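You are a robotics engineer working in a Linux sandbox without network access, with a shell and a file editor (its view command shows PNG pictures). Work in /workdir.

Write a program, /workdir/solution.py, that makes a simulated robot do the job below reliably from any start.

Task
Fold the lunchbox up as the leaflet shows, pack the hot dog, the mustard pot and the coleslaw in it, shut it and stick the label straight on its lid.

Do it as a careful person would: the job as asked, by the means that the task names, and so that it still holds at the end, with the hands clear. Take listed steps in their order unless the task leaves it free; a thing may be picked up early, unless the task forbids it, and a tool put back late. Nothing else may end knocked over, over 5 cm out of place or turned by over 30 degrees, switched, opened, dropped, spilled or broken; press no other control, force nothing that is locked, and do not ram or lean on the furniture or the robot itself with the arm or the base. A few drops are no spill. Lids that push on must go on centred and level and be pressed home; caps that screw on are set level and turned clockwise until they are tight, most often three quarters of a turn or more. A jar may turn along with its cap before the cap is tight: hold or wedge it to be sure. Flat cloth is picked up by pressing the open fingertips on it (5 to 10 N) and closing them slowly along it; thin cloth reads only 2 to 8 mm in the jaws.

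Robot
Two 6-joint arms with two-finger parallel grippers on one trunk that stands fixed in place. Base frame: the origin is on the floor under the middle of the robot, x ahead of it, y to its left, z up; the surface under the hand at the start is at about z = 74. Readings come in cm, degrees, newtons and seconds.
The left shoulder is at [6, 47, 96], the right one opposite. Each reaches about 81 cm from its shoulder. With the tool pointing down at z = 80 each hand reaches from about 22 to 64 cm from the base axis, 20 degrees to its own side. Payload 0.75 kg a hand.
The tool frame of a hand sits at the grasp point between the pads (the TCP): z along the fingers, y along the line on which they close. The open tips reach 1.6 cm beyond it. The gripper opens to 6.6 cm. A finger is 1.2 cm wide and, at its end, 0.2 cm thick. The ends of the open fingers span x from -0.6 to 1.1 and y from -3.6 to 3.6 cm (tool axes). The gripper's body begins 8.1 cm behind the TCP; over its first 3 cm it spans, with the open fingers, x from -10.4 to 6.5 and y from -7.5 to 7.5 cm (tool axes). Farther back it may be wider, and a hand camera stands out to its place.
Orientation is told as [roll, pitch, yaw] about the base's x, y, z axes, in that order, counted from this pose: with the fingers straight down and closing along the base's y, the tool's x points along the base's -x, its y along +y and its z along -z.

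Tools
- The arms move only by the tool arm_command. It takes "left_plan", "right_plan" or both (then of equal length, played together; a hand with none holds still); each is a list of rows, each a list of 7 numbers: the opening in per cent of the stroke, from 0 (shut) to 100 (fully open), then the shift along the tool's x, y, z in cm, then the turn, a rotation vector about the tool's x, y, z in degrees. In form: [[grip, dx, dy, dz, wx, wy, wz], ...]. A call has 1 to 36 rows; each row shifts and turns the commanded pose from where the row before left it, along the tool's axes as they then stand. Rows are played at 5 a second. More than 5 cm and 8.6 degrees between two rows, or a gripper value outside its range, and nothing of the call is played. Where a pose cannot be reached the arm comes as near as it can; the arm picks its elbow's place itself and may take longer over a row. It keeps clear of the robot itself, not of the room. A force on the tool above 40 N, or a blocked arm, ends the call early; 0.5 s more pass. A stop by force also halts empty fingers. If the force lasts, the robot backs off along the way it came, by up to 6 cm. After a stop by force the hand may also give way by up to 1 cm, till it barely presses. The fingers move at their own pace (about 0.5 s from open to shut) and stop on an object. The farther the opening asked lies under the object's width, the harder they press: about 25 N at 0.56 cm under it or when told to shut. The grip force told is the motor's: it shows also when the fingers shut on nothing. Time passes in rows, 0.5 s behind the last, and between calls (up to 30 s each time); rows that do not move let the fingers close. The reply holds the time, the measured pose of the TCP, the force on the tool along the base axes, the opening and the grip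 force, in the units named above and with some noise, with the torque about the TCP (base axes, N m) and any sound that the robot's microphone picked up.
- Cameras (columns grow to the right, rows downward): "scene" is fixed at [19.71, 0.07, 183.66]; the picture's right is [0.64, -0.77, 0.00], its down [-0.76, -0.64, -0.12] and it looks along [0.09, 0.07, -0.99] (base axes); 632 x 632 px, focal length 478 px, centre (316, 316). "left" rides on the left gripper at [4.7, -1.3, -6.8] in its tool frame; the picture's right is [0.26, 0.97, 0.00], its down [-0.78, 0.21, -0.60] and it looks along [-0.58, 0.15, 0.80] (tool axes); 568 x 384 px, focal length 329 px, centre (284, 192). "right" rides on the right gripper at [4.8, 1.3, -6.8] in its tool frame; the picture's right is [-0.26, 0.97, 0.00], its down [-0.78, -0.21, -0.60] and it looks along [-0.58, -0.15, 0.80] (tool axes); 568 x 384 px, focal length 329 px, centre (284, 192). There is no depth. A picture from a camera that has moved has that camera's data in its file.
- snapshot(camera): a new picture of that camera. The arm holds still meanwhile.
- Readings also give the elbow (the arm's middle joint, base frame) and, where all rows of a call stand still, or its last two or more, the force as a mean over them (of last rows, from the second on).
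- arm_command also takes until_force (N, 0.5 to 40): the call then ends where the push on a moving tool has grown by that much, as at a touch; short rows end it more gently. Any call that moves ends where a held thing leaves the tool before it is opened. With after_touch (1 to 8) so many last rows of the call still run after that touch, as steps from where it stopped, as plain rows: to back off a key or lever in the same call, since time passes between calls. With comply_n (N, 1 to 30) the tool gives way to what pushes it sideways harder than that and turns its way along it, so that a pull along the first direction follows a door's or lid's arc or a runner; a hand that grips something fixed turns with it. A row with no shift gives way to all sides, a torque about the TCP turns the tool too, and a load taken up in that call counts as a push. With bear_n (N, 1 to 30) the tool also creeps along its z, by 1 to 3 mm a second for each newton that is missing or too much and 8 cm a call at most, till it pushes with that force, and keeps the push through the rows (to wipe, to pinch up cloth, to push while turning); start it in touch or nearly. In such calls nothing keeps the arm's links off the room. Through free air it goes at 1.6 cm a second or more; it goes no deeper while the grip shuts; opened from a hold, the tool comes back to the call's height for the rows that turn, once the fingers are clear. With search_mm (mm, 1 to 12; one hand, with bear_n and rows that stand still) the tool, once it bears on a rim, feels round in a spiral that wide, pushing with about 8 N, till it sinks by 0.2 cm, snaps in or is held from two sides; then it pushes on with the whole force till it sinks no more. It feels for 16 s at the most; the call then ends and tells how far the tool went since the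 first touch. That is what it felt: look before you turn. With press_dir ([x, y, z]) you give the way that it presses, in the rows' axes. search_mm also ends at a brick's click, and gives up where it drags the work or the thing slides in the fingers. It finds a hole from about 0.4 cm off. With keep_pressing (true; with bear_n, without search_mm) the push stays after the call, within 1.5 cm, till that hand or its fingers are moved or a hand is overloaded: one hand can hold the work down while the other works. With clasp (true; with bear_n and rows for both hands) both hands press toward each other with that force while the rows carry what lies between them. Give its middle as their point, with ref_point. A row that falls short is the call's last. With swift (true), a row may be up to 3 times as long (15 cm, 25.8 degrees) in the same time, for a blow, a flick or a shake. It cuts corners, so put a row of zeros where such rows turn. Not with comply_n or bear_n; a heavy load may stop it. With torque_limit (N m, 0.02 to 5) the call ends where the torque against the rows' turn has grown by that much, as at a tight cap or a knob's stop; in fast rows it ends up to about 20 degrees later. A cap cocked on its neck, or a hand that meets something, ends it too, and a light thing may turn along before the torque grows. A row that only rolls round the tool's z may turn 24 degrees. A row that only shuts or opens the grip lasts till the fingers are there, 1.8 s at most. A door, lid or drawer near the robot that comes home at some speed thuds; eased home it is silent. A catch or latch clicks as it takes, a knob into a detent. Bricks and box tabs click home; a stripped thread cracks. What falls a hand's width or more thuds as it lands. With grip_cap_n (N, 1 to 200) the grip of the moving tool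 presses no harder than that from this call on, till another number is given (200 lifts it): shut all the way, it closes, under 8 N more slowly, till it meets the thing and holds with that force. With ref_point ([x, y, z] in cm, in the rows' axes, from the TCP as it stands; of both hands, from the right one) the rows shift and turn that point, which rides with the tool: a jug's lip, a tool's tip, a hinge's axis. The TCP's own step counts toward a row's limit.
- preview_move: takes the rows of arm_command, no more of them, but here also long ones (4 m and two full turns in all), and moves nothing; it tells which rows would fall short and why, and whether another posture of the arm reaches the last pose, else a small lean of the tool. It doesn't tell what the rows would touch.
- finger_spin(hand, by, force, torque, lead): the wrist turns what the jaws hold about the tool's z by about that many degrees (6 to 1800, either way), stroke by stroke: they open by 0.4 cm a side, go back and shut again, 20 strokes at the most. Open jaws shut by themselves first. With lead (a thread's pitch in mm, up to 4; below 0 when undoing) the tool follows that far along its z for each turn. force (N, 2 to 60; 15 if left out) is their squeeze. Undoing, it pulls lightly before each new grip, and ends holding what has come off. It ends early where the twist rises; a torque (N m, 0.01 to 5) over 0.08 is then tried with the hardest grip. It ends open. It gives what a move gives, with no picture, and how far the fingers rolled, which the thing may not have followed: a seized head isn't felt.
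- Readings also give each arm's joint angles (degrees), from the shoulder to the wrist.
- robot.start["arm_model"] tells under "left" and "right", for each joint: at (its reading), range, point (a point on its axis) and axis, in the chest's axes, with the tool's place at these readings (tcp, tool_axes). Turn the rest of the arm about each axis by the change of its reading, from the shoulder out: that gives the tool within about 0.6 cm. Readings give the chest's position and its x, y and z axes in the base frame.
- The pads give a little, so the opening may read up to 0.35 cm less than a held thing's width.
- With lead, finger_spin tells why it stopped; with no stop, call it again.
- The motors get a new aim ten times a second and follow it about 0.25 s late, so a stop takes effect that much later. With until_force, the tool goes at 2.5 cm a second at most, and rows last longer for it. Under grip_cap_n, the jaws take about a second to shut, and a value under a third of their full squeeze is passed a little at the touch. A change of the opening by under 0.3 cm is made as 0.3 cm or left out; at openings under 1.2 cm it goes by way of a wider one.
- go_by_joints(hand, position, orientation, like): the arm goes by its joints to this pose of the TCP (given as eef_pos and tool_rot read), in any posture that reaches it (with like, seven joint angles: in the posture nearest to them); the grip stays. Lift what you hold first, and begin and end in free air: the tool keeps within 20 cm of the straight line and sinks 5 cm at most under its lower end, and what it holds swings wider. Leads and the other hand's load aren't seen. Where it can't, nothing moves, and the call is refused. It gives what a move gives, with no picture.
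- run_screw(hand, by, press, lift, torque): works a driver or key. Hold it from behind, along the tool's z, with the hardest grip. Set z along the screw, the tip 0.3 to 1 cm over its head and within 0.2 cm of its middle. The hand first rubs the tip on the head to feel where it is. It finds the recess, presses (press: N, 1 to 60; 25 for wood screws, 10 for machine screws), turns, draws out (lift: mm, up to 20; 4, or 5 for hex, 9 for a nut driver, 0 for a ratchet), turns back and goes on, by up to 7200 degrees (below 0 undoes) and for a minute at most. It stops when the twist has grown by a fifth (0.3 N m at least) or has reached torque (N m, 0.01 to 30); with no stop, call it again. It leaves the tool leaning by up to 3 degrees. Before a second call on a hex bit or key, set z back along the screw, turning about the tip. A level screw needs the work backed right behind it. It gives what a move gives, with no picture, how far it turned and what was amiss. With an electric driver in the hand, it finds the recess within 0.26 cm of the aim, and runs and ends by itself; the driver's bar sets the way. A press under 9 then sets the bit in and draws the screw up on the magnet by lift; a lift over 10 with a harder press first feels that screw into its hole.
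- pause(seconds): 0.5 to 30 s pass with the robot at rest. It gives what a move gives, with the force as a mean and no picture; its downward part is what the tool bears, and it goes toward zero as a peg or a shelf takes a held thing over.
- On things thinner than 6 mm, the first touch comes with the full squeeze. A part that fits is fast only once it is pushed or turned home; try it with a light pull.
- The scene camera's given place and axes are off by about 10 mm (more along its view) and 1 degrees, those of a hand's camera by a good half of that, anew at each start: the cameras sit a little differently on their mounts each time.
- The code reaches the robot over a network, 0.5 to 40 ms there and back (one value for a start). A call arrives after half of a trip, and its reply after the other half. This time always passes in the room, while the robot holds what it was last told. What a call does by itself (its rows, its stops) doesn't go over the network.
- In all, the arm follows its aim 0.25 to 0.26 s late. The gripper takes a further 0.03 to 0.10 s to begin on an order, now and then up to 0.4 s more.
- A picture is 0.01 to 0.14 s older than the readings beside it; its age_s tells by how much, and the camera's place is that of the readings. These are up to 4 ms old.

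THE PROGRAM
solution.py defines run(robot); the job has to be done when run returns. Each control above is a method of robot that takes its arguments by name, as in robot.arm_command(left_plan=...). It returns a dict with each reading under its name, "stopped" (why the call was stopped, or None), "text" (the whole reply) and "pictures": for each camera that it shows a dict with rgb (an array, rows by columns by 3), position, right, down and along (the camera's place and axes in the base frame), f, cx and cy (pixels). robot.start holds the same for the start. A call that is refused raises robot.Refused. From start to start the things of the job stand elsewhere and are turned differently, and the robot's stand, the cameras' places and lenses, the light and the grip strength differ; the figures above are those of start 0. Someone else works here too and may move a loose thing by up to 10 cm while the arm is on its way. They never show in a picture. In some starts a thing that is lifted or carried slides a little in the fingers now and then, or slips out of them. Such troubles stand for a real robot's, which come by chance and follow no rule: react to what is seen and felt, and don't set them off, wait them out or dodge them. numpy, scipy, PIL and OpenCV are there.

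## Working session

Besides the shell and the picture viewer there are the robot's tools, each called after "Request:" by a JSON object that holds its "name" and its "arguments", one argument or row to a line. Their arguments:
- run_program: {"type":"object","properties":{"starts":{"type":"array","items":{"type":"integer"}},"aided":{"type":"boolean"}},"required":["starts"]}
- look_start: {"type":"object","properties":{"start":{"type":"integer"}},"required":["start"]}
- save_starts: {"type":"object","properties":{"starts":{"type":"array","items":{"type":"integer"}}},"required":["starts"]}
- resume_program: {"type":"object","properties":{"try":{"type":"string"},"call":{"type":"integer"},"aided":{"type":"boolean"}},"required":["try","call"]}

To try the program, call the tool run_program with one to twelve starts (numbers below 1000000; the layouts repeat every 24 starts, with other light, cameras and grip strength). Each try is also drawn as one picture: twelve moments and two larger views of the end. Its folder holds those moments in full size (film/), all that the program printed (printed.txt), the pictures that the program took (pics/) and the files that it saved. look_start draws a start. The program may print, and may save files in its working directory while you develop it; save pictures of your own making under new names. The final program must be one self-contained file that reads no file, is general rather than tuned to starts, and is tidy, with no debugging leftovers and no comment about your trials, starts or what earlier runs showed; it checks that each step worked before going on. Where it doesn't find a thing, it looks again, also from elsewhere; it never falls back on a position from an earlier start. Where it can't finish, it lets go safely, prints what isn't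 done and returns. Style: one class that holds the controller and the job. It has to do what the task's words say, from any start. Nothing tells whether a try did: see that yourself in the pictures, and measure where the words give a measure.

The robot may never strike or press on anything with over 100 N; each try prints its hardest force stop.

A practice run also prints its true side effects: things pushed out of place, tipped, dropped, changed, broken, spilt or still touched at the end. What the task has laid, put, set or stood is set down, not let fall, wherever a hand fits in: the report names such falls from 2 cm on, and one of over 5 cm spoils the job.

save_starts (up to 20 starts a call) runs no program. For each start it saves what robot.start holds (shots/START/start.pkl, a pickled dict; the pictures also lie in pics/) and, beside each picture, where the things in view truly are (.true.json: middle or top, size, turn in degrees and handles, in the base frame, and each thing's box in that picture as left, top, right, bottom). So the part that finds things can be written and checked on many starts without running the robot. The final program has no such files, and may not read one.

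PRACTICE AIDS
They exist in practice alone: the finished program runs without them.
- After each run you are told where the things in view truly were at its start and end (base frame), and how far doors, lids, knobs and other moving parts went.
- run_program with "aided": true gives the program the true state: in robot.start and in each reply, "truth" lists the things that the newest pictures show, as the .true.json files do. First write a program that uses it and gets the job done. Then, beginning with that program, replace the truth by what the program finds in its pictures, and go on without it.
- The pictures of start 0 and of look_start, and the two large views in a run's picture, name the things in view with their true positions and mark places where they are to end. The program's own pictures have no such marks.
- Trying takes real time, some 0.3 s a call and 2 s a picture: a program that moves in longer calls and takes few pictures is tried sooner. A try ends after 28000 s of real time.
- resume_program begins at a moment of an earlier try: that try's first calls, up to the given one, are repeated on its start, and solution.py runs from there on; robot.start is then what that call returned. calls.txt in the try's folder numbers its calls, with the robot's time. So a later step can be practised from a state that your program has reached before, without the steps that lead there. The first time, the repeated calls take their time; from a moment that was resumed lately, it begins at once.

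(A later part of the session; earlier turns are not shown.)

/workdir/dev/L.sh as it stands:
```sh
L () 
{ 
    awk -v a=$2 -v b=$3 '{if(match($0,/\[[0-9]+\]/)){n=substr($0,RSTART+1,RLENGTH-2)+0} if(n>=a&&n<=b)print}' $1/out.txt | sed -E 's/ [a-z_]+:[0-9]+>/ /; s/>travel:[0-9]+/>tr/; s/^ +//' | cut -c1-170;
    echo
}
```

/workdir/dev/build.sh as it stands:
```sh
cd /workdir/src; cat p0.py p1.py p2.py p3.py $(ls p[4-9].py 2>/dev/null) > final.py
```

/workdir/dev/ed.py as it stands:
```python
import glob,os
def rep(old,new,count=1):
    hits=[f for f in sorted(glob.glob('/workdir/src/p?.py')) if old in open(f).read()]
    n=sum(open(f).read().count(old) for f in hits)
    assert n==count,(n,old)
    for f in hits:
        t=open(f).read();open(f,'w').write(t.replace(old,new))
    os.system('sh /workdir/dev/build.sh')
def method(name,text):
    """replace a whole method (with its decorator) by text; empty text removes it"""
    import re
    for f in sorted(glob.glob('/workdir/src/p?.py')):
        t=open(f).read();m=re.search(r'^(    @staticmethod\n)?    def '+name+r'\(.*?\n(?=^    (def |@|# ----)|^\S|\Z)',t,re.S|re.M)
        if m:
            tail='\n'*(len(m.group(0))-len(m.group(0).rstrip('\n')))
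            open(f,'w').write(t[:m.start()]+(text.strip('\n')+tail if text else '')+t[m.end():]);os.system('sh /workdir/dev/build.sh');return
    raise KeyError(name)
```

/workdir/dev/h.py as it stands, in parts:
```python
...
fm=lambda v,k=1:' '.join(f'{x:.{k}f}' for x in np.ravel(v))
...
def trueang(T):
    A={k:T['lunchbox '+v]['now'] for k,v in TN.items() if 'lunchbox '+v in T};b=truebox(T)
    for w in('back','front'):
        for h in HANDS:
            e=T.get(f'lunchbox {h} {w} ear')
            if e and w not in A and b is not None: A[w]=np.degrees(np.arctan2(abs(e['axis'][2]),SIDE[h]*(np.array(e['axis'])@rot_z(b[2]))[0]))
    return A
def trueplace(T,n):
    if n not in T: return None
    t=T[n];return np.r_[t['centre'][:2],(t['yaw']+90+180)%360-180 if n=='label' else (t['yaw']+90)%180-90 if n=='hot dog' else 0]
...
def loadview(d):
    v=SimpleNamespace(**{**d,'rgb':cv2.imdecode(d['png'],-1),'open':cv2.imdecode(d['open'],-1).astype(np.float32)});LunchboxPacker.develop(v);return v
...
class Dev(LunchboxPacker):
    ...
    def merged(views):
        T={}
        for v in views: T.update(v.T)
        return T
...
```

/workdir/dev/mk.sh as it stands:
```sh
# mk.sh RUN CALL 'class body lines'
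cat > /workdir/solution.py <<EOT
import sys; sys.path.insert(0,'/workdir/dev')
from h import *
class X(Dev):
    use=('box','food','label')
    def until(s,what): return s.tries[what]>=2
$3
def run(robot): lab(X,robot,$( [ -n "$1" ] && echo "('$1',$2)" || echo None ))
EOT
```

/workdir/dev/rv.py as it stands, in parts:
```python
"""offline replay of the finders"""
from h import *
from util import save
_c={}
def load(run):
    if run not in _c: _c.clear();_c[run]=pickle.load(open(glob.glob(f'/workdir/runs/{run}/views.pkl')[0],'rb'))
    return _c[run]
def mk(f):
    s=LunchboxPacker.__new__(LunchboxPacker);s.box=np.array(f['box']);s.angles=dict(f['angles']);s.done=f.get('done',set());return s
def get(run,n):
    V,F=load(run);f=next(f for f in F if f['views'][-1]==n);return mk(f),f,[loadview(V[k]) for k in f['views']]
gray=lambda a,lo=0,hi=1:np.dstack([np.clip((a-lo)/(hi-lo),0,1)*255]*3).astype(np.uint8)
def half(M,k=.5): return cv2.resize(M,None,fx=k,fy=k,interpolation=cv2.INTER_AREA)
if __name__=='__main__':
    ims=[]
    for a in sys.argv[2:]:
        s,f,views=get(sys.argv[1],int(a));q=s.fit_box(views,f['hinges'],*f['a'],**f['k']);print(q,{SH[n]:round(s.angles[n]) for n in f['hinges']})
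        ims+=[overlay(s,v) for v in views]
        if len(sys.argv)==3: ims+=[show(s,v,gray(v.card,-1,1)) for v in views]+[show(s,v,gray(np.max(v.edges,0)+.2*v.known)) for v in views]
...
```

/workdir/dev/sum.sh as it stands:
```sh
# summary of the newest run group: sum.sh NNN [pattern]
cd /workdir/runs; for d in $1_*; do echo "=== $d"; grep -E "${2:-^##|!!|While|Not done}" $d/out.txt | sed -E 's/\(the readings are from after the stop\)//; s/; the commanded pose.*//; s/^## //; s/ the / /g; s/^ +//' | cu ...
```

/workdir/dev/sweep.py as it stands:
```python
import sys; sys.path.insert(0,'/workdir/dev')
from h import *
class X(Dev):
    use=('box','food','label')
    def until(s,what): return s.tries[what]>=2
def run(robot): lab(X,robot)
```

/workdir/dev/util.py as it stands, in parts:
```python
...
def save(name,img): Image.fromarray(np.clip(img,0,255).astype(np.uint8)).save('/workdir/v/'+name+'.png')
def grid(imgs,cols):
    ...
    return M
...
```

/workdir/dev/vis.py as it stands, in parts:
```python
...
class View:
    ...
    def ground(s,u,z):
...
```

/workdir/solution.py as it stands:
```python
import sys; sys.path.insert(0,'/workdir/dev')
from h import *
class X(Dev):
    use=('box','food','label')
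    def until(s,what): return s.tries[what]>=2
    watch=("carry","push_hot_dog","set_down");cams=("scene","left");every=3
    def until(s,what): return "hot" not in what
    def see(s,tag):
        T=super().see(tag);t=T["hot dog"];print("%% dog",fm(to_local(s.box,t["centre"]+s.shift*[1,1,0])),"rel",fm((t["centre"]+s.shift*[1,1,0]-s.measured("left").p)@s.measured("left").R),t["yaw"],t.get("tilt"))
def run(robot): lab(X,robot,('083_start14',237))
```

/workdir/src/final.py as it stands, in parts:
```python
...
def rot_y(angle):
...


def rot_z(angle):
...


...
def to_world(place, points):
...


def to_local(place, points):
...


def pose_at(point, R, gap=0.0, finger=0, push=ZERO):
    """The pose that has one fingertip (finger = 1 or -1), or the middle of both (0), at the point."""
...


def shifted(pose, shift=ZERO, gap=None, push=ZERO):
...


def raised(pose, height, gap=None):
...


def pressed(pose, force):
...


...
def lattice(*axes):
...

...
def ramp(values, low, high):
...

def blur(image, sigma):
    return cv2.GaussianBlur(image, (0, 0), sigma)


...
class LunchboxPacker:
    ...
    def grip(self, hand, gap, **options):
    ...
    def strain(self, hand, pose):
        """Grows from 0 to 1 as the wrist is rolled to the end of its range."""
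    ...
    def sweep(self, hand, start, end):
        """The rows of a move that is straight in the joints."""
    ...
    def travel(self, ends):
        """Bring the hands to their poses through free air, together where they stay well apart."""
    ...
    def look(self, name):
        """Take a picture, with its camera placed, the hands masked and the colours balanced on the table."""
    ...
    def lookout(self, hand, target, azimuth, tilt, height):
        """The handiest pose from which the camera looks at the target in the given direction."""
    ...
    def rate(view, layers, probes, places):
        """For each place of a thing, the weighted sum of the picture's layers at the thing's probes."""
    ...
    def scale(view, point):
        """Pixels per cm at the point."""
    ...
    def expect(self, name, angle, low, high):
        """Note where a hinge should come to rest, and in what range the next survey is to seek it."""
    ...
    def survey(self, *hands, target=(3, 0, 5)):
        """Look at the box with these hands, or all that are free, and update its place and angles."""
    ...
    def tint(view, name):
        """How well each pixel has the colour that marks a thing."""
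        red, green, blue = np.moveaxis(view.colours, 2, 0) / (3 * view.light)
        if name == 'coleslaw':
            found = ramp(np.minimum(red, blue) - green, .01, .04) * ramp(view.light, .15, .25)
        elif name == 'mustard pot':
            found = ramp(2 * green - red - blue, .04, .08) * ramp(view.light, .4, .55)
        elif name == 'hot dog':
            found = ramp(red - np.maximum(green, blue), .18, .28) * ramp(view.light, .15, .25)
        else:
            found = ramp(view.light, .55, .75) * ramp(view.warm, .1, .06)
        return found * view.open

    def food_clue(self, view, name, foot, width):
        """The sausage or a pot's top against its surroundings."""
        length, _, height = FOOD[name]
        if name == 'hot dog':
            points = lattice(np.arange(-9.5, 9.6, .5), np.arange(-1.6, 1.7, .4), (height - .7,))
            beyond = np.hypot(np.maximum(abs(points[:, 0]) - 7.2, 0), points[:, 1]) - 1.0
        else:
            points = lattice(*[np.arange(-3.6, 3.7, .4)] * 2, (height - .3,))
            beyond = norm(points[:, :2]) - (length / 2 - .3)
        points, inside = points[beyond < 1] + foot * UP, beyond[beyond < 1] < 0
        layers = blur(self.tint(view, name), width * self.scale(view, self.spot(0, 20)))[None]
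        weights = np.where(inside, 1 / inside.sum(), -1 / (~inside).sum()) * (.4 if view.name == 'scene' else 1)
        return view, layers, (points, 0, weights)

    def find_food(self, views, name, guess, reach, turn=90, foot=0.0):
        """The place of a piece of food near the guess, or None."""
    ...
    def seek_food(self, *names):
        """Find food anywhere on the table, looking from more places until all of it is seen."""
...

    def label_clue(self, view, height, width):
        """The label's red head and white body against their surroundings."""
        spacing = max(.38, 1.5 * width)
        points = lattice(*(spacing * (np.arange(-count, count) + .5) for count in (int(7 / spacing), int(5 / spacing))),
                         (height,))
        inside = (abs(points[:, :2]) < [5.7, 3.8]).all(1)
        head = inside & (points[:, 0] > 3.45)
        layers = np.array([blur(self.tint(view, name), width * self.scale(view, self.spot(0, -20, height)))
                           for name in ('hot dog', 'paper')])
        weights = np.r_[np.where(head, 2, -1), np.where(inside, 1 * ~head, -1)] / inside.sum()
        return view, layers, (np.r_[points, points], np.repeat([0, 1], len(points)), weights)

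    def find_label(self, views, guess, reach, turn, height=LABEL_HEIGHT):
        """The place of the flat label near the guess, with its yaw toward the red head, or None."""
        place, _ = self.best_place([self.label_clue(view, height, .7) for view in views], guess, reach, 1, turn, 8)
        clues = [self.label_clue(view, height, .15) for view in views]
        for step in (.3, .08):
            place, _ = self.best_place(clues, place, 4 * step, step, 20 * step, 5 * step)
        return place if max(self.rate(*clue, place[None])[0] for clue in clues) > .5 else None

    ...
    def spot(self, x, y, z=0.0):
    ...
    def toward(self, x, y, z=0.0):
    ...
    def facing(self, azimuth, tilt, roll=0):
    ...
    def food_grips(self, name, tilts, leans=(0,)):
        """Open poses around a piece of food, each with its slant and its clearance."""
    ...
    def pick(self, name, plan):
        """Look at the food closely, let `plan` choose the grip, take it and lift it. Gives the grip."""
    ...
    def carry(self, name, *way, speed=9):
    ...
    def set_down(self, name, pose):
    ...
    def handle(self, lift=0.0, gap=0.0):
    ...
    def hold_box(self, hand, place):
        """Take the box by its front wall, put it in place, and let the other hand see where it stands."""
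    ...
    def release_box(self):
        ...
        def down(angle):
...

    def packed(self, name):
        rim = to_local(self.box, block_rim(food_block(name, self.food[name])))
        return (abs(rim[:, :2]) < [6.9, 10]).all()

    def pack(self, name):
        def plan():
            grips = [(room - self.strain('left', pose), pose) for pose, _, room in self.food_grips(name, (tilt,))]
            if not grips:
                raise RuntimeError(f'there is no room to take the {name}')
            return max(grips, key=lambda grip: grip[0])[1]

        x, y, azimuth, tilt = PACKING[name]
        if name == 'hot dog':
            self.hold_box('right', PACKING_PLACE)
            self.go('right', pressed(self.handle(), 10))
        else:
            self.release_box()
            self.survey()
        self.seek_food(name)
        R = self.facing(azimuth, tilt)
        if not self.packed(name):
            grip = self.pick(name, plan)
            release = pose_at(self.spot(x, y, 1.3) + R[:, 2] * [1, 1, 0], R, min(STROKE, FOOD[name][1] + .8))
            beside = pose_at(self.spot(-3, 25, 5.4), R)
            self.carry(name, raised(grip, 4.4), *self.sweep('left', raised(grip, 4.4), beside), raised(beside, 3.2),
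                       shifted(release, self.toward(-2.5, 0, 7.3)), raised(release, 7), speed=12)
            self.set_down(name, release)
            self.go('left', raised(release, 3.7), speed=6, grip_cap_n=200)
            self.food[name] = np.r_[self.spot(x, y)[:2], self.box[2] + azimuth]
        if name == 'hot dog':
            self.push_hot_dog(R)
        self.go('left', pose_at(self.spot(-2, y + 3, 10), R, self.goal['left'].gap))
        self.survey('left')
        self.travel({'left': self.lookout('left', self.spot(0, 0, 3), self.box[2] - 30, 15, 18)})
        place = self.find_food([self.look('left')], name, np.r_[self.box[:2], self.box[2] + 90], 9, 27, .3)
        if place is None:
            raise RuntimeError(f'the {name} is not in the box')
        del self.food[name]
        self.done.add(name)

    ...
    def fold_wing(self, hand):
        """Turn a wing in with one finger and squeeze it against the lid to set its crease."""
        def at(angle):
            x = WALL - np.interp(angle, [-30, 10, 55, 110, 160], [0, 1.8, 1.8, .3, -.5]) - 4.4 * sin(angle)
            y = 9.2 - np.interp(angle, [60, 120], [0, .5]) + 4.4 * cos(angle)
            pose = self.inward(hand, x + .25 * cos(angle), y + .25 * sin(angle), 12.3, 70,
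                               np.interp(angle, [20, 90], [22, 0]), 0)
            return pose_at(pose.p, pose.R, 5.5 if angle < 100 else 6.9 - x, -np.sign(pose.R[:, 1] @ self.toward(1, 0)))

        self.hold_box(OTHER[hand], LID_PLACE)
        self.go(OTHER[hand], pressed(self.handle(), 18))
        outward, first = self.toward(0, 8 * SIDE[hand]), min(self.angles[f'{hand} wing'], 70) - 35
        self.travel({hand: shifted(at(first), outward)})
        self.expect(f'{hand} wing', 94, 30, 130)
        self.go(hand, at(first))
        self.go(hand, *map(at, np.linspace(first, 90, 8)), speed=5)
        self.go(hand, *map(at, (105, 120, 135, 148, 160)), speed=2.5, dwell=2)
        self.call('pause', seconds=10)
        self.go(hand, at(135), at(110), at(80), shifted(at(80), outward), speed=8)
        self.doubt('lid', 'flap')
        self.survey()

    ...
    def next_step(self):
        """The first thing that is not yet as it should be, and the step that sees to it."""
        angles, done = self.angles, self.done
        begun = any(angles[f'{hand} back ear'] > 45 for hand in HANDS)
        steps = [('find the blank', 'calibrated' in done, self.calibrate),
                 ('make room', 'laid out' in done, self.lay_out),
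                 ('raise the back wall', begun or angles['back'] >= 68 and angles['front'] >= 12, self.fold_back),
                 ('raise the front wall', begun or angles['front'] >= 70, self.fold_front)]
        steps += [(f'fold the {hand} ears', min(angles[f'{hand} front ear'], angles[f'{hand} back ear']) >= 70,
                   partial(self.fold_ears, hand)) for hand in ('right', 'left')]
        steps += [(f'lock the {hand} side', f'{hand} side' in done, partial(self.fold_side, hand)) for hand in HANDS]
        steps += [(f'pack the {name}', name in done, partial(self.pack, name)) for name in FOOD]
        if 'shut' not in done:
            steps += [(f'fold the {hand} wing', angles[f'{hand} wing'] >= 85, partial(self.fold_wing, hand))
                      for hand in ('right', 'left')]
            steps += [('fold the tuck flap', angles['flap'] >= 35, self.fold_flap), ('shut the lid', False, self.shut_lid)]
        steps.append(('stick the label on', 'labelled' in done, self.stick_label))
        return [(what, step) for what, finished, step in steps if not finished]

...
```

```bash
cd /workdir/dev; python3 - <<'EOF'
from ed import *
method('packed','''
    def packed(self, name):
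        return (abs(to_local(self.box, to_world(self.food[name], ZERO))) < [6, 9, 1]).all()

    def way_in(self, name, aside=0.0):
        """Open poses from beside the lid down to the place of a piece of food in the box."""
        x, y, azimuth, tilt = PACKING[name]
        R = self.facing(azimuth, tilt)
        release = pose_at(self.spot(x, y + aside, 1.3) + R[:, 2] * [1, 1, 0], R, min(STROKE, FOOD[name][1] + .8))
        return [shifted(release, self.toward(*shift)) for shift in ((-2.5, 5, 7.3), (0, 2, 7.3), (0, 0, 7), ZERO)]

    def look_inside(self, name):
        """Where a piece of food lies in the box."""
        self.survey('left')
        self.travel({'left': self.lookout('left', self.spot(0, 0, 3), self.box[2] - 30, 15, 18)})
        place = self.find_food([self.look('left')], name, np.r_[self.box[:2], self.box[2] + 90], 9, 27, .3)
        if place is not None:
            self.food[name] = place
        if place is None or not self.packed(name):
            raise RuntimeError(f'the {name} is not in the box')
        return to_local(self.box, to_world(place, ZERO))
''')
method('pack','''
    def pack(self, name):
        def plan():
            grips = [(room - self.strain('left', pose), pose)
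                     for pose, _, room in self.food_grips(name, PACKING[name][3:])]
            if not grips:
                raise RuntimeError(f'there is no room to take the {name}')
            return max(grips, key=lambda grip: grip[0])[1]

        if name == 'hot dog':
            self.hold_box('right', PACKING_PLACE)
            self.go('right', pressed(self.handle(), 10))
        else:
            self.release_box()
            self.survey()
        self.seek_food(name)
        if not self.packed(name):
            *way, release = self.way_in(name)
            lifted, beside = raised(self.pick(name, plan), 4.4), pose_at(self.spot(-3, 25, 5.4), release.R)
            self.carry(name, lifted, *self.sweep('left', lifted, beside), speed=12)
            self.carry(name, raised(beside, 3.2), *way, speed=12)
            self.set_down(name, release)
            self.go('left', *way[::-1], speed=8, grip_cap_n=200)
        x, y, _ = self.look_inside(name)
        if name == 'hot dog' and x < 2:
            self.settle_hot_dog(y)
        del self.food[name]
        self.done.add(name)
''')
method('push_hot_dog','''
    def settle_hot_dog(self, aside):
        """Centre the hot dog between the sides, then slide it to the back, where the hand has no room."""
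        def at(x, z, lean=0):
            return pose_at(self.spot(x, 0, z), rot_z(self.box[2]) @ rot_y(-lean) @ aim(*PACKING['hot dog'][2:]))

        if abs(aside) > .4:
            down, (*way, release) = self.way_in('hot dog', np.clip(aside, -4, 4)), self.way_in('hot dog')
            self.travel({'left': down[0]})
            self.go('left', *down, speed=8)
            self.go('left', shifted(down[-1], gap=0), dwell=6, grip_cap_n=5)
            self.set_down('hot dog', release)
            self.go('left', *way[::-1], speed=8, grip_cap_n=200)
        self.travel({'left': at(-4, 9)})
        self.go('left', at(-4, 1.8), at(-2, 1.8, 3), at(.55, 1.8, 9), at(-.7, 1.8, 5), at(-2, 9), speed=5)
''')
rep("[0, 1.8, 1.8, .3, -.5]","[0, 1.8, 1.8, .3, -.3]")
rep("(105, 120, 135, 148, 160)","(105, 120, 135, 148)")
rep("self.expect(f'{hand} wing', 94, 30, 130)","self.expect(f'{hand} wing', 92, 30, 130)")
rep("angles[f'{hand} wing'] >= 85","angles[f'{hand} wing'] >= 80")
EOF
sh mk.sh 083_start14 237 ''
```

```text
(no output)
```

Request:
{"name": "resume_program", "arguments": {
  "try": "083_start14",
  "call": 237,
  "aided": true
}}

```text
start 14: the program ran to its end; ended at 848 s after 204 calls; force stops 0; side effects: none; picture: runs/097_start14/film.png
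truly, at the start (base frame, cm): lunchbox middle [25.2, 5.8, 74.1], turned -87.0 degrees; hot dog middle [36.4, 40.1, 75.8], turned -82.0 degrees; lunchbox inside top [25.6, 5.9, 74.3], turned -87.0 degrees; mustard pot middle [46.4, 46.5, 75.3], turned -58.0 degrees; coleslaw middle [50.8, 29.3, 75.7], turned 95.0 degrees; label middle [43.5, -25.8, 81.5], turned -85.0 degrees; lunchbox right outer wall middle [25.8, -7.6, 74.1], turned to 0.0 degrees (shut 90.0, open 0.0); lunchbox right back ear middle [35.2, -6.6, 74.1], turned to 0.0 degrees (shut 90.0, open 0.0); lunchbox right wall top middle [26.0, -11.1, 74.1], turned to 0.0 degrees (shut 90.0, open 0.0); lunchbox back wall middle [34.7, 6.3, 74.1], turned to -0.0 degrees (shut 90.0, open 0.0); lunchbox right inner wall middle [26.1, -14.6, 74.1], turned to 0.0 degrees (shut 90.0, open 0.0); lunchbox left inner wall middle [24.2, 26.2, 74.1], turned to 0.0 degrees (shut 90.0, open 0.0); lunchbox right lid wing middle [44.8, -4.8, 74.1], turned to 0.0 degrees (shut 90.0, open 0.0); lunchbox left wall top middle [24.4, 22.8, 74.1], turned to 0.0 degrees (shut 90.0, open 0.0); lunchbox left back ear middle [34.0, 19.1, 74.1], turned to 0.0 degrees (shut 90.0, open 0.0); lunchbox lid middle [44.1, 6.7, 74.1], turned to -0.0 degrees (shut 90.0, open 0.0)
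truly, at the end (base frame, cm): label middle [38.1, 3.9, 80.4], turned -92.0 degrees; thumb nut middle [25.0, -54.5, 74.8], turned 180.0 degrees; pink runner stone middle [35.0, -56.0, 74.9], turned -90.0 degrees; crank arm middle [43.1, -60.7, 76.8], turned -90.0 degrees; grey bed stone middle [35.0, -65.0, 74.9], turned -90.0 degrees; label feeder middle [46.1, -25.6, 77.7], turned -85.0 degrees; mill bridge middle [48.5, -61.5, 76.4], turned -90.0 degrees; parts rest middle [46.5, -61.5, 74.8], turned -90.0 degrees; lunchbox left wall top middle [38.4, 16.0, 80.5], turned to 81.3 degrees (shut 90.0, open 0.0); lunchbox left outer wall middle [38.4, 16.3, 77.3], turned to 89.6 degrees (shut 90.0, open 0.0); lunchbox left inner wall middle [38.3, 15.6, 77.5], turned to 98.0 degrees (shut 90.0, open 0.0); lunchbox left lid wing middle [38.4, 15.2, 77.9], turned to 90.1 degrees (shut 90.0, open 0.0); lunchbox lid middle [38.0, 6.0, 80.2], turned to 91.4 degrees (shut 90.0, open 0.0); lunchbox front wall middle [31.5, 6.3, 77.3], turned to 89.4 degrees (shut 90.0, open 0.0); lunchbox tuck flap middle [31.8, 6.3, 77.2], turned to 88.2 degrees (shut 90.0, open 0.0)
truly, parts that move: lunchbox right outer wall turns from 90 (shut) to 0 (open) degrees: 0 at the start, 0 to 89.6 on the way, 89.6 at the end; lunchbox right back ear turns from 90 (shut) to 0 (open) degrees: 0 at the start, 0 to 89.6 on the way, 89.6 at the end; lunchbox right wall top turns from 90 (shut) to 0 (open) degrees: 0 at the start, 0 to 94.9 on the way, 93.5 at the end; lunchbox back wall turns from 90 (shut) to 0 (open) degrees: -0 at the start, -0 to 91.2 on the way, 90.7 at the end; lunchbox right inner wall turns from 90 (shut) to 0 (open) degrees: 0 at the start, 0 to 97.1 on the way, 85.9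 at the end; lunchbox left inner wall turns from 90 (shut) to 0 (open) degrees: 0 at the start, 0 to 98.7 on the way, 98 at the end; lunchbox right lid wing turns from 90 (shut) to 0 (open) degrees: 0 at the start, -16.4 to 151.7 on the way, 89 at the end; lunchbox left wall top turns from 90 (shut) to 0 (open) degrees: 0 at the start, 0 to 81.3 on the way, 81.3 at the end
```

```bash
cd /workdir/runs; sh ../dev/sum.sh 097; . ../dev/L.sh; n=$(grep -m1 "shut the lid" 097_start14/out.txt | sed -E 's/## \[([0-9]+).*/\1/'); L 097_start14 $n 600 | grep -v "hold_box\|survey"
```

```text
=== 097_start14
[237] 451s pack hot dog;[272] 509s pack coleslaw;[297] 550s pack mustard pot;[321] 585s fold right wing;[338] 631s fold right wing;[352] 666s fold left wing;[375] 717s fold tuck flap;[387] 739s shut lid;!! stopped in row 4 (left hand): held thing left tool;[409] 773s stick label on;[438] 843s let go;end [441] 848s real 494s;
* fit[387] q0.38 true(38.1 6.2 -0.6) err(0.1 -0.1 0.2) Lid=1 T=56(+4)
## [387] 739s shut the lid
[388] 742.8 release_box:1369 R(-6.5 -5.5 10.9) e(-0 1 -2) F(0 -0 -6) g4.05
* fit[392] q0.45 true(38.1 6.3 -0.7) err(0.2 -0.0 0.1) 
[393] 751.1 travel:592 L(7.4 -1.2 23.4) e(0 3 -1) F(-14 15 -6) g6.38 R(10.0 -14.1 9.8) e(0 -1 -2) F(-13 -6 4) g0.00
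[394] 752.7 shut_lid:1635 R(7.2 -6.2 4.3) e(1 -2 -2) F(4 1 4) g0.00
[395] 755.4 shut_lid:1638 L(1.0 -1.3 15.3) e(-0 2 -4) F(2 -3 9) g6.38
[396] 757.4 shut_lid:1642 L(-0.3 -1.4 14.5) e(5 1 11) F(1 -1 3) g4.86
!! stopped in row 4 (left hand): the held thing left the tool; the commanded pose is now the measured one
[399] 759.7 shut_lid:1642 L(-0.3 -1.4 14.5) e(5 1 11) F(7 -4 5) g4.85
[400] 760.8 shut_lid:1642 L(-2.3 -1.7 11.2) e(-5 -2 -4) F(6 -10 3) g4.85
[401] 761.9 shut_lid:1642 L(-2.9 -1.6 9.3) e(-3 -1 -4) F(5 -12 -0) g4.81
[402] 762.9 shut_lid:1642 L(-3.2 -1.4 8.0) e(-1 1 -4) F(0 -4 6) g4.81
[403] 764.4 shut_lid:1644 L(-3.9 -1.3 8.5) e(6 2 4) F(-1 2 -4) g6.59
[404] 767.3 shut_lid:1645 L(-5.4 -1.0 6.6) e(6 5 -1) F(-6 9 3) g6.57
[405] 769.3 shut_lid:1647 L(-5.8 -1.4 12.9) e(2 1 2) F(-0 1 -7) g6.55 R(10.0 -14.0 9.8) e(-0 -0 -2) F(16 8 -8) g0.00
* fit[409] q0.47 true(37.9 6.4 -2.6) err(0.1 -0.0 0.1) Lid=88 T=91 rT~94(-11) rW~89(-9)
## [409] 773s stick the label on
[410] 776.2 take_label:1683>seek_label:1012>tr R(-7.3 -39.5 29.0) e(-0 1 -0) F(9 5 2) g6.59
* label[411] (25.6 -11.5 5.0) err(-17.8 14.0 0.0)
[412] 778.2 take_label:1684>tr R(5.4 -32.1 21.1) e(2 -0 1) F(-11 -6 -2) g6.59
* label[413] (43.7 -25.4 5.8) err(0.3 0.1 0.8)
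[414] 783.3 take_label:1691>tr R(3.5 -32.2 12.2) e(-1 -2 0) F(7 8 -5) g5.09
[415] 784.6 take_label:1692 R(3.5 -32.1 8.2) e(-1 -1 -0) F(2 1 4) g5.09
[416] 789.6 take_label:1693 R(3.8 -32.1 9.3) e(6 0 6) F(10 1 8) g0.02
[417] 793.3 take_label:1695 R(8.8 -31.4 19.5) e(1 -1 1) F(1 0 -7) g0.00
* fit[420] q0.38 true(37.9 6.4 -2.5) err(0.2 -0.1 0.2) rI~86(+11)
[421] 797.2 travel:592 L(0.1 22.0 14.2) e(1 0 -1) F(2 -2 4) g3.50
[422] 800.1 stick_label:1706 R(-0.1 -2.2 16.0) e(-1 -2 -1) F(1 3 4) g0.00
[423] 801.8 stick_label:1707 R(-0.1 -2.0 13.9) e(-1 -0 -1) F(-1 2 3) g0.00
[424] 804.8 stick_label:1708 R(-3.4 -2.2 8.1) e(2 -2 -1) F(1 3 4) g0.00
[425] 807.3 pin:1038>tr L(4.3 -2.0 7.7) e(1 0 -1) F(-18 18 -1) g3.50
[426] 808.5 pin:1039 L(4.3 -2.0 6.5) e(1 -0 2) F(14 -13 21) g3.51
[427] 809.8 stick_label:1710 R(-2.7 -1.8 9.1) e(2 2 2) F(0 -0 -7) g2.03
[428] 812.3 stick_label:1711 R(-6.0 -2.2 9.9) e(-1 -2 -2) F(3 12 -6) g2.03
[429] 813.5 stick_label:1712 R(-6.0 -1.9 16.2) e(-1 1 0) F(1 -0 -6) g2.03
[430] 819.0 travel:592 R(-5.8 -50.7 24.0) e(-1 -0 0) F(10 1 1) g6.59
[431] 826.7 stick_label:1715 L(1.3 -1.9 6.3) e(1 1 0) F(4 -3 10) g3.46
[432] 834.5 stick_label:1715 L(-3.0 -1.7 6.2) e(-2 3 -4) F(-2 3 -5) g3.50
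[433] 838.5 stick_label:1715 L(-4.9 -2.0 6.8) e(-1 -0 -1) F(-2 3 -7) g3.50
[434] 839.6 stick_label:1717 L(-5.0 -2.1 12.0) e(-2 -1 1) F(-2 2 -6) g3.50
* fit[438] q0.45 true(37.8 6.3 -2.7) err(0.1 0.1 0.4) 
* label[438] (37.9 4.3 -2.8) err(-0.1 0.0 -0.8)
## [438] 843s let go
[439] 847.0 travel:592 L(-9.5 37.3 23.9) e(1 0 -1) F(9 -2 4) g6.59 R(-5.5 -50.5 24.0) e(0 1 0) F(8 2 3) g6.59
The lunchbox is packed and labelled.
## end [441] 848s real 494s
```

View /workdir/runs/097_start14/film.png

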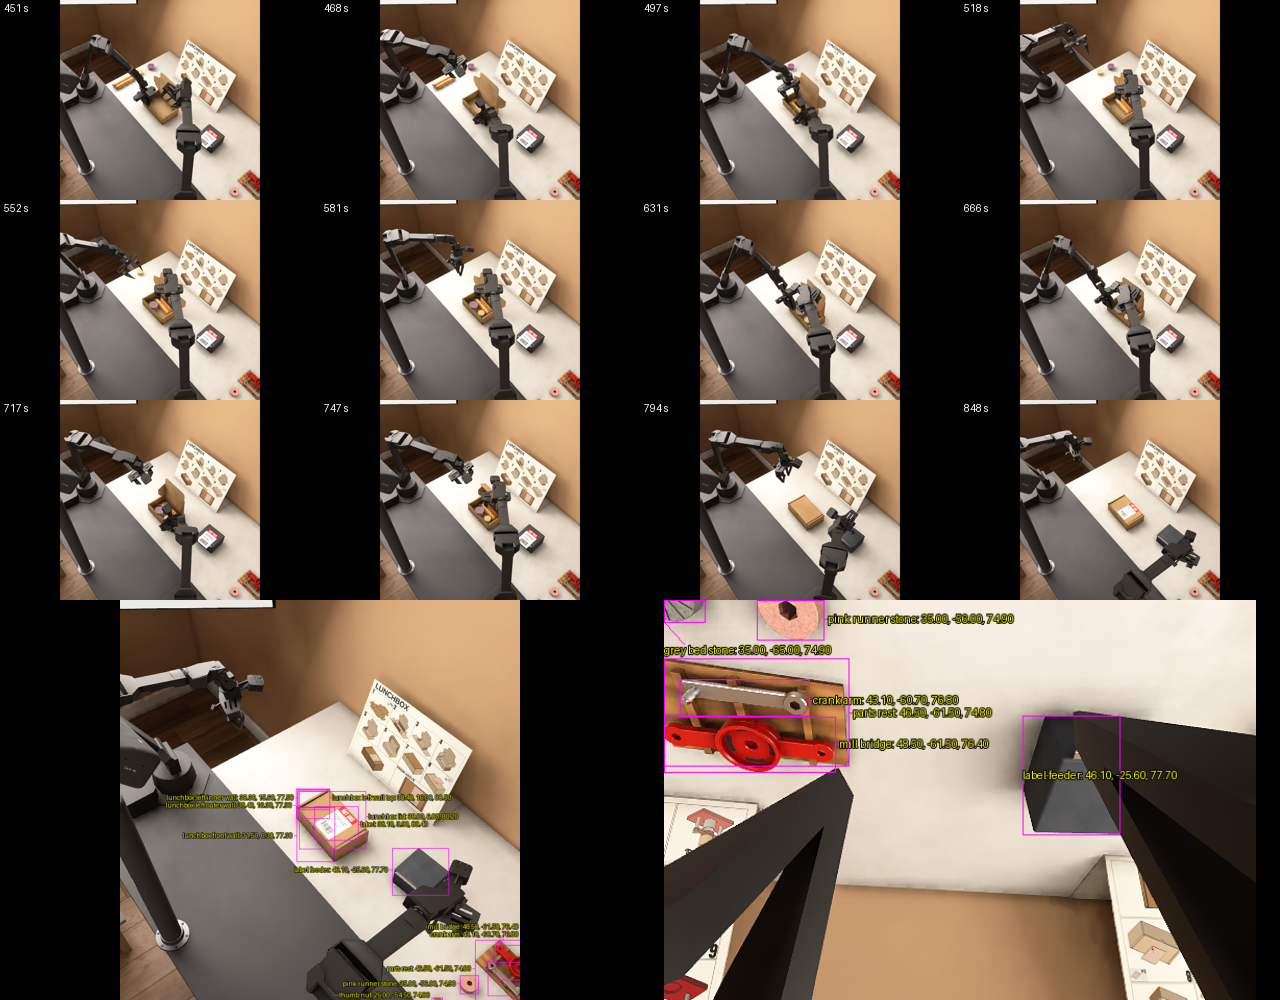

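```bash
cd /workdir/runs; . ../dev/L.sh; L 097_start14 329 352 | grep -v "hold_box\|survey"; python3 - <<'EOF'
import sys;sys.path.insert(0,'/workdir/dev')
from rv import *
V,F=load('097_start14')
for n in sorted(V):
    T=V[n]['T']
    if 335<n<388: print(n,V[n]['name'],{SH[k]:round(v) for k,v in trueang(T).items() if 'wing' in k},end='; ')
print()
for t in V[max(V)-2]['T'].values():
    if 'label' in t['name'] or t['name']=='lunchbox lid': print(t)
EOF
```

```text
[329] 599.2 fold_wing:1577 L(-6.2 5.5 4.9) e(3 1 -2) F(-6 7 24) g0.25
[330] 604.6 travel:592 R(12.7 -18.7 12.3) e(-0 0 -0) F(-12 -5 4) g5.40
[331] 606.0 fold_wing:1581 R(12.6 -10.8 12.2) e(-1 -1 -1) F(-16 -8 4) g5.40
[332] 609.9 fold_wing:1582 R(4.0 -9.5 12.2) e(-0 -3 -1) F(12 4 -7) g5.40
[333] 613.0 fold_wing:1583 R(5.6 -5.2 12.1) e(1 -1 -2) F(-9 -8 4) g2.62
[335] 626.2 fold_wing:1585 R(3.7 -18.0 12.1) e(-2 -1 -2) F(8 4 -6) g5.47
* fit[338] q0.42 true(37.8 5.3 -2.4) err(0.1 0.2 0.6) Lid=-0
## [338] 631s fold the right wing
* fit[342] q0.46 true(38.0 6.4 1.4) err(0.2 0.1 0.1) 
[343] 636.2 fold_wing:1577 L(-6.3 5.6 4.9) e(-0 1 -2) F(6 -2 18) g0.25
[344] 641.1 travel:592 R(5.3 -20.4 12.3) e(-3 -1 0) F(2 1 3) g5.47
[345] 642.4 fold_wing:1581 R(5.5 -12.4 12.3) e(-1 -1 0) F(-11 -6 3) g5.47
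[346] 644.6 fold_wing:1582 R(3.9 -9.2 12.1) e(-1 -0 -2) F(10 6 -8) g5.47
[347] 647.7 fold_wing:1583 R(7.0 -6.3 12.2) e(15 -12 -1) F(-6 -15 5) g4.92
[349] 660.8 fold_wing:1585 R(3.7 -18.0 12.1) e(-2 -1 -2) F(9 5 -7) g5.45
* fit[352] q0.46 true(38.6 7.4 7.0) err(0.1 0.1 0.9) Lid=1
## [352] 666s fold the left wing

337 right {'lW': 7}; 338 scene {'lW': 7}; 341 right {'lW': 7}; 342 scene {'lW': 7}; 351 right {'lW': 7}; 352 scene {'lW': 7}; 356 left {'lW': 7, 'rW': 79}; 357 right {'lW': 7, 'rW': 79}; 358 scene {'lW': 7, 'rW': 79}; 364 left {'rW': 80}; 365 scene {'rW': 80}; 374 left {'rW': 80}; 375 scene {'rW': 80}; 377 left {'rW': 80}; 378 scene {'rW': 80}; 386 left {'rW': 80}; 387 scene {'rW': 80}; 
{'name': 'label', 'centre': [38.1, 3.9, 80.4], 'size': [7.6, 11.4, 0.0], 'yaw': -92.0, 'tilt': 2, 'foot_top_z': [80.2, 80.6]}
{'name': 'lunchbox lid', 'centre': [38.0, 6.0, 80.2], 'moves': 'turns', 'axis': [-0.04, -1.0, 0.0], 'pivot': [44.2, 5.7, 80.4], 'now': 91.4, 'shut_open': [90.0, 0.0]}
{'name': 'label feeder', 'centre': [46.1, -25.6, 77.7], 'size': [12.0, 11.8, 7.5], 'yaw': -85.0, 'tilt': 0, 'foot_top_z': [74.0, 81.5]}
```

```bash
cd /workdir/dev; python3 rv.py 097_start14 338 375 387| tail -3
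```

```text
0.4233064760406544 {'rW': 62, 'Lid': -1, 'T': 6}
0.3686778069433678 {'lW': 90, 'Lid': 1, 'T': 0}
0.3799204960115089 {'Lid': 1, 'T': 60}
```

View /workdir/v/a.png

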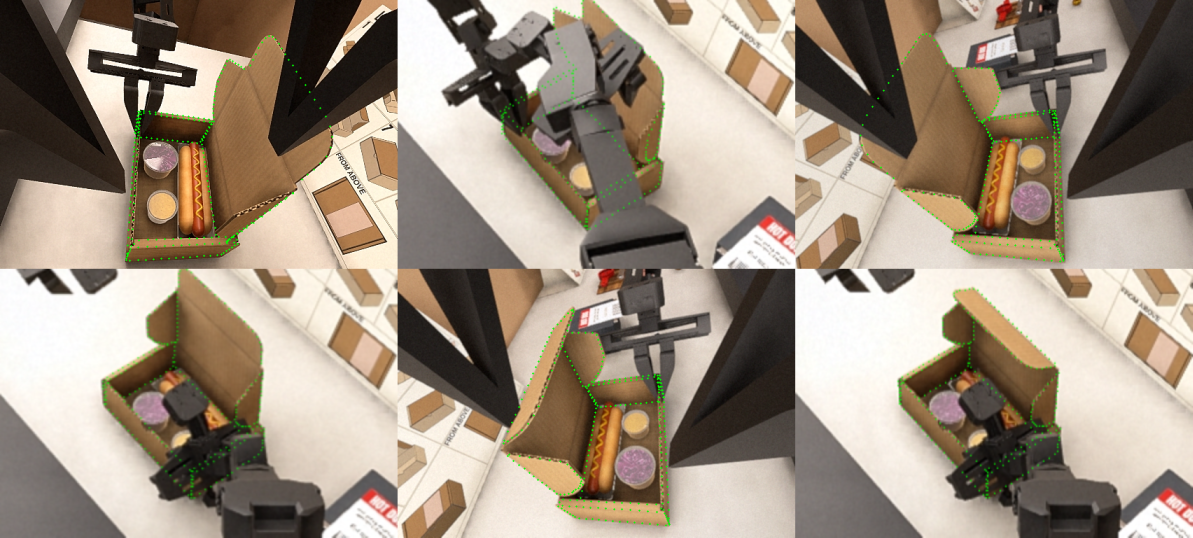

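```bash
cd /workdir/dev; python3 - <<'EOF'
from ed import *
rep("""            x = WALL - np.interp(angle, [-30, 10, 55, 110, 160], [0, 1.8, 1.8, .3, -.3]) - 4.4 * sin(angle)
            y = 9.2 - np.interp(angle, [60, 120], [0, .5]) + 4.4 * cos(angle)
""","""            give = 2 * ramp(angle - rest, 0, 40) * max(cos(angle), -.15)
            x, y = WALL - give - 4.2 * sin(angle), 9.2 - .5 * ramp(angle, 60, 120) + 4.2 * cos(angle)
""")
rep("""        outward, first = self.toward(0, 8 * SIDE[hand]), min(self.angles[f'{hand} wing'], 70) - 35
""","""        outward, rest = self.toward(0, 8 * SIDE[hand]), self.angles[f'{hand} wing']
""")
rep("shifted(at(first), outward)","shifted(at(rest - 30), outward)")
rep("""        self.go(hand, at(first))
        self.go(hand, *map(at, np.linspace(first, 90, 8)), speed=5)""","""        self.go(hand, at(rest - 30))
        self.go(hand, *map(at, np.linspace(rest - 30, 90, 8)), speed=5)""")
rep("(105, 120, 135, 148)","(105, 120, 135, 150)")
rep("at(135), at(110), at(80), shifted(at(80), outward)","at(135), at(110), at(88), shifted(at(88), outward)")
EOF
cp sweep.py ../solution.py; python3 - <<'EOF'
from rv import *
ims=[]
for run in ['082_start1','082_start4','083_start0','083_start12','083_start14','083_start23','083_start3','083_start9','097_start14']:
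    V,F=load(run)
    for f in F:
        if f['kind']=='label' and len(ims)<12:
            v=loadview(V[f['views'][0]]);ims.append(v.rgb[::-1,::-1])
save('a',half(grid(ims,4),.55))
EOF
```

```text
(no output)
```

View /workdir/v/a.png

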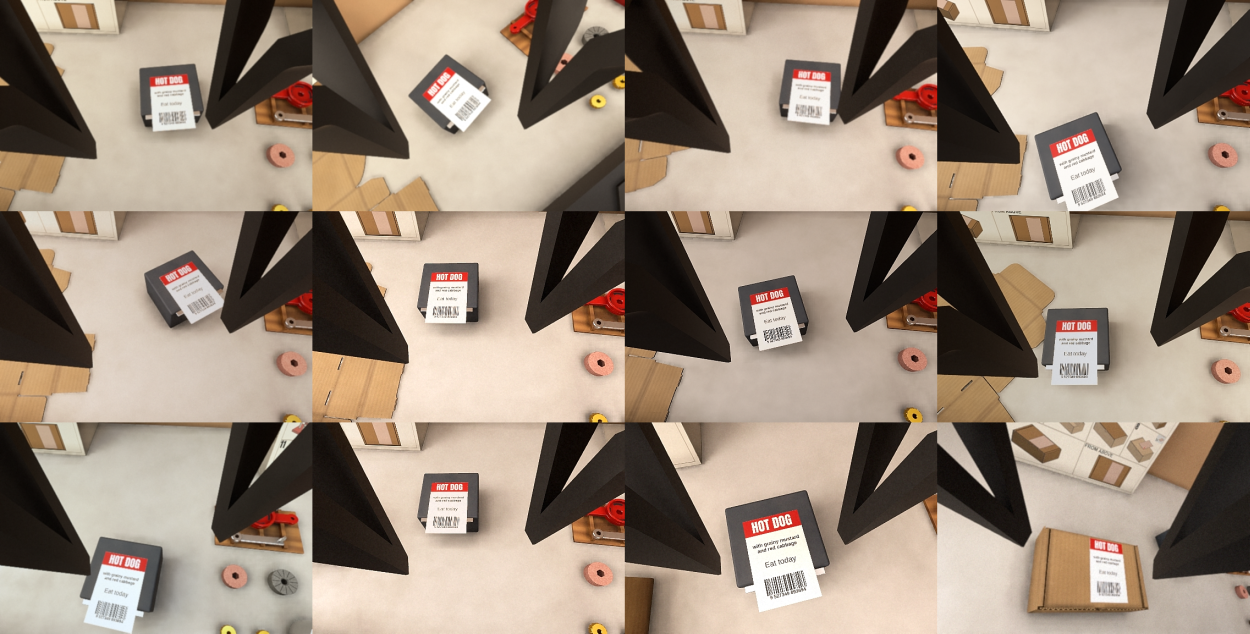

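```bash
cd /workdir/dev; python3 - <<'EOF'
from ed import *
rep('''"""How well each pixel has the colour that marks a thing."""''','''"""Half where a pixel has the colour that marks a thing, minus half where not, zero where hidden."""''')
rep("return found * view.open","return (found - .5) * view.open")
method('label_clue','''
    def label_clue(self, view, height, width):
        """The label's red head and white body against what it lies on."""
        spacing = max(.38, 1.5 * width)
        points = lattice(*(spacing * (np.arange(-size // spacing, size // spacing + 1) + .5) for size in (6.6, 4.8)),
                         (height,))
        inside = (abs(points[:, :2]) < [5.7, 3.8]).all(1)
        head, around = inside & (points[:, 0] > 3.45), ~inside & (points[:, 0] > -2)
        layers = np.array([blur(self.tint(view, name), width * self.scale(view, self.spot(0, -20, height)))
                           for name in ('hot dog', 'paper')])
        weights = np.r_[contrast(head, ~head & (points[:, 0] > 2)), contrast(inside & ~head, around)]
        return view, layers, (np.r_[points, points], np.repeat([0, 1], len(points)), weights)
''')
rep("weights = np.where(inside, 1 / inside.sum(), -1 / (~inside).sum()) * (.4 if view.name == 'scene' else 1)\n        return view, layers, (points, 0, weights)","return view, layers, (points, 0, contrast(inside, ~inside) * (.4 if view.name == 'scene' else 1))")
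rep('''def blur(image''','''def contrast(figure, ground):
    return figure / figure.sum() - ground / ground.sum()


def blur(image''')
rep("for clue in clues) > .5 else None","for clue in clues) > .9 else None")
EOF
cat > ev.py <<'EOF'
"""score the food and label finders on recorded views: ev.py kind runs..."""
from rv import *
kind=sys.argv[1];R={}
for d in sorted(sum((glob.glob(f'/workdir/runs/{p}*/views.pkl') for p in sys.argv[2:]),[])):
    run=d.split('/')[-2];V,F=load(run)
    for f in F:
        if f['kind']!=kind: continue
        s=mk(f);views=[loadview(V[k]) for k in f['views']];name=f['a'][0] if kind=='food' else 'label'
        t=trueplace(Dev.merged(views),name);sc=[];rate=s.rate
        def spy(v,l,p,pl):
            r=rate(v,l,p,pl)
            if len(pl)==1: sc.append(r[0]/(p[2].clip(0).sum() if kind=='food' else 1))
            return r
        s.rate=spy;p=(s.find_food if kind=='food' else s.find_label)(views,*f['a'],**f['k'])
        if t is None:
            if views[0].T: print(run,f['views'],name,'absent',p,f'{max(sc):.2f}')
            continue
        t=t+f['shift']*[1,1,0]
        if p is None: print(run,f['views'],name,'MISS',f'{max(sc):.2f}',fm(t-f['a'][kind=='food']));continue
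        e=np.r_[(p-t)[:2],((p-t+90)[2]%180-90)*(name in('hot dog','label'))];R.setdefault(name,[]).append([*e,max(sc)])
        if (abs(e)>[.5,.5,2.5]).any(): print(run,f['views'],name,fm(e),f'{max(sc):.2f}')
for n,r in R.items(): r=np.array(r);print(n,len(r),'mean',fm(r.mean(0),2),'sd',fm(r.std(0),2),'min score',fm(np.sort(r[:,3])[:5],2))
EOF
python3 ev.py label 08[23] 097 & python3 ev.py food 08[239] 097; wait
```

```text
083_start12 [32] label 0.6 0.1 0.9 1.33
083_start23 [32] label 0.9 0.2 1.2 1.39
097_start14 [411] label 0.5 0.1 -0.2 1.39
label 12 mean 0.29 0.11 -0.02 1.34 sd 0.33 0.10 0.76 0.10 min score 1.06 1.27 1.27 1.32 1.33
082_start1 [41] hot dog -1.1 -2.8 0.5 0.40
082_start1 [43] hot dog MISS 0.27 0.0 0.0 0.0
082_start4 [38, 39] hot dog MISS 0.22 -9.5 -0.9 45.0
082_start4 [43] hot dog MISS 0.29 0.0 0.0 0.0
083_start0 [34, 35] hot dog MISS 0.22 -9.1 -4.6 3.0
083_start0 [39] hot dog 0.8 -0.2 0.4 0.35
083_start12 [34, 35] hot dog MISS 0.22 -13.2 0.9 69.0
083_start12 [39] hot dog 0.4 1.1 -0.5 0.34
083_start14 [39] hot dog 0.3 -0.5 -0.5 0.37
083_start14 [252, 253] hot dog MISS 0.28 -8.0 6.2 0.0
083_start14 [257] hot dog 0.6 -0.1 -1.4 0.36
083_start23 [34, 35] hot dog MISS 0.22 -15.8 -0.3 84.0
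083_start23 [37] hot dog 0.0 0.9 -1.0 0.39
083_start23 [39] hot dog MISS 0.24 0.0 0.0 0.0
083_start3 [39] hot dog MISS 0.29 0.0 0.0 0.0
083_start3 [50] coleslaw 0.3 -0.6 0.0 0.56
083_start9 [34, 35] hot dog MISS 0.28 -10.1 11.5 -82.0
083_start9 [34, 35] mustard pot 0.3 -0.6 0.0 0.69
083_start9 [37] mustard pot 0.8 -0.4 0.0 0.86
083_start9 [39] mustard pot 0.7 -0.7 0.0 0.88
083_start9 [48] hot dog 0.9 -1.7 0.1 0.41
083_start9 [50] hot dog 0.7 -3.0 0.0 0.38
083_start9 [72, 73] hot dog 0.7 -0.1 -1.0 0.57
083_start9 [72, 73] mustard pot 0.7 -0.0 0.0 0.92
089_start23 [319] mustard pot MISS 0.28 0.0 0.0 0.0
089_start23 [332] mustard pot MISS 0.28 -1.8 -3.8 -90.1
097_start14 [252, 253] hot dog MISS 0.28 -8.0 6.2 0.0
097_start14 [279, 280] coleslaw -0.5 0.0 0.0 0.57
hot dog 35 mean 0.17 -0.23 -0.08 0.41 sd 0.34 0.77 0.52 0.06 min score 0.30 0.31 0.32 0.32 0.34
coleslaw 44 mean -0.06 -0.09 0.00 0.85 sd 0.19 0.16 0.00 0.09 min score 0.56 0.57 0.65 0.68 0.68
mustard pot 42 mean 0.03 -0.14 0.00 0.76 sd 0.25 0.20 0.00 0.17 min score 0.32 0.36 0.36 0.43 0.45
```

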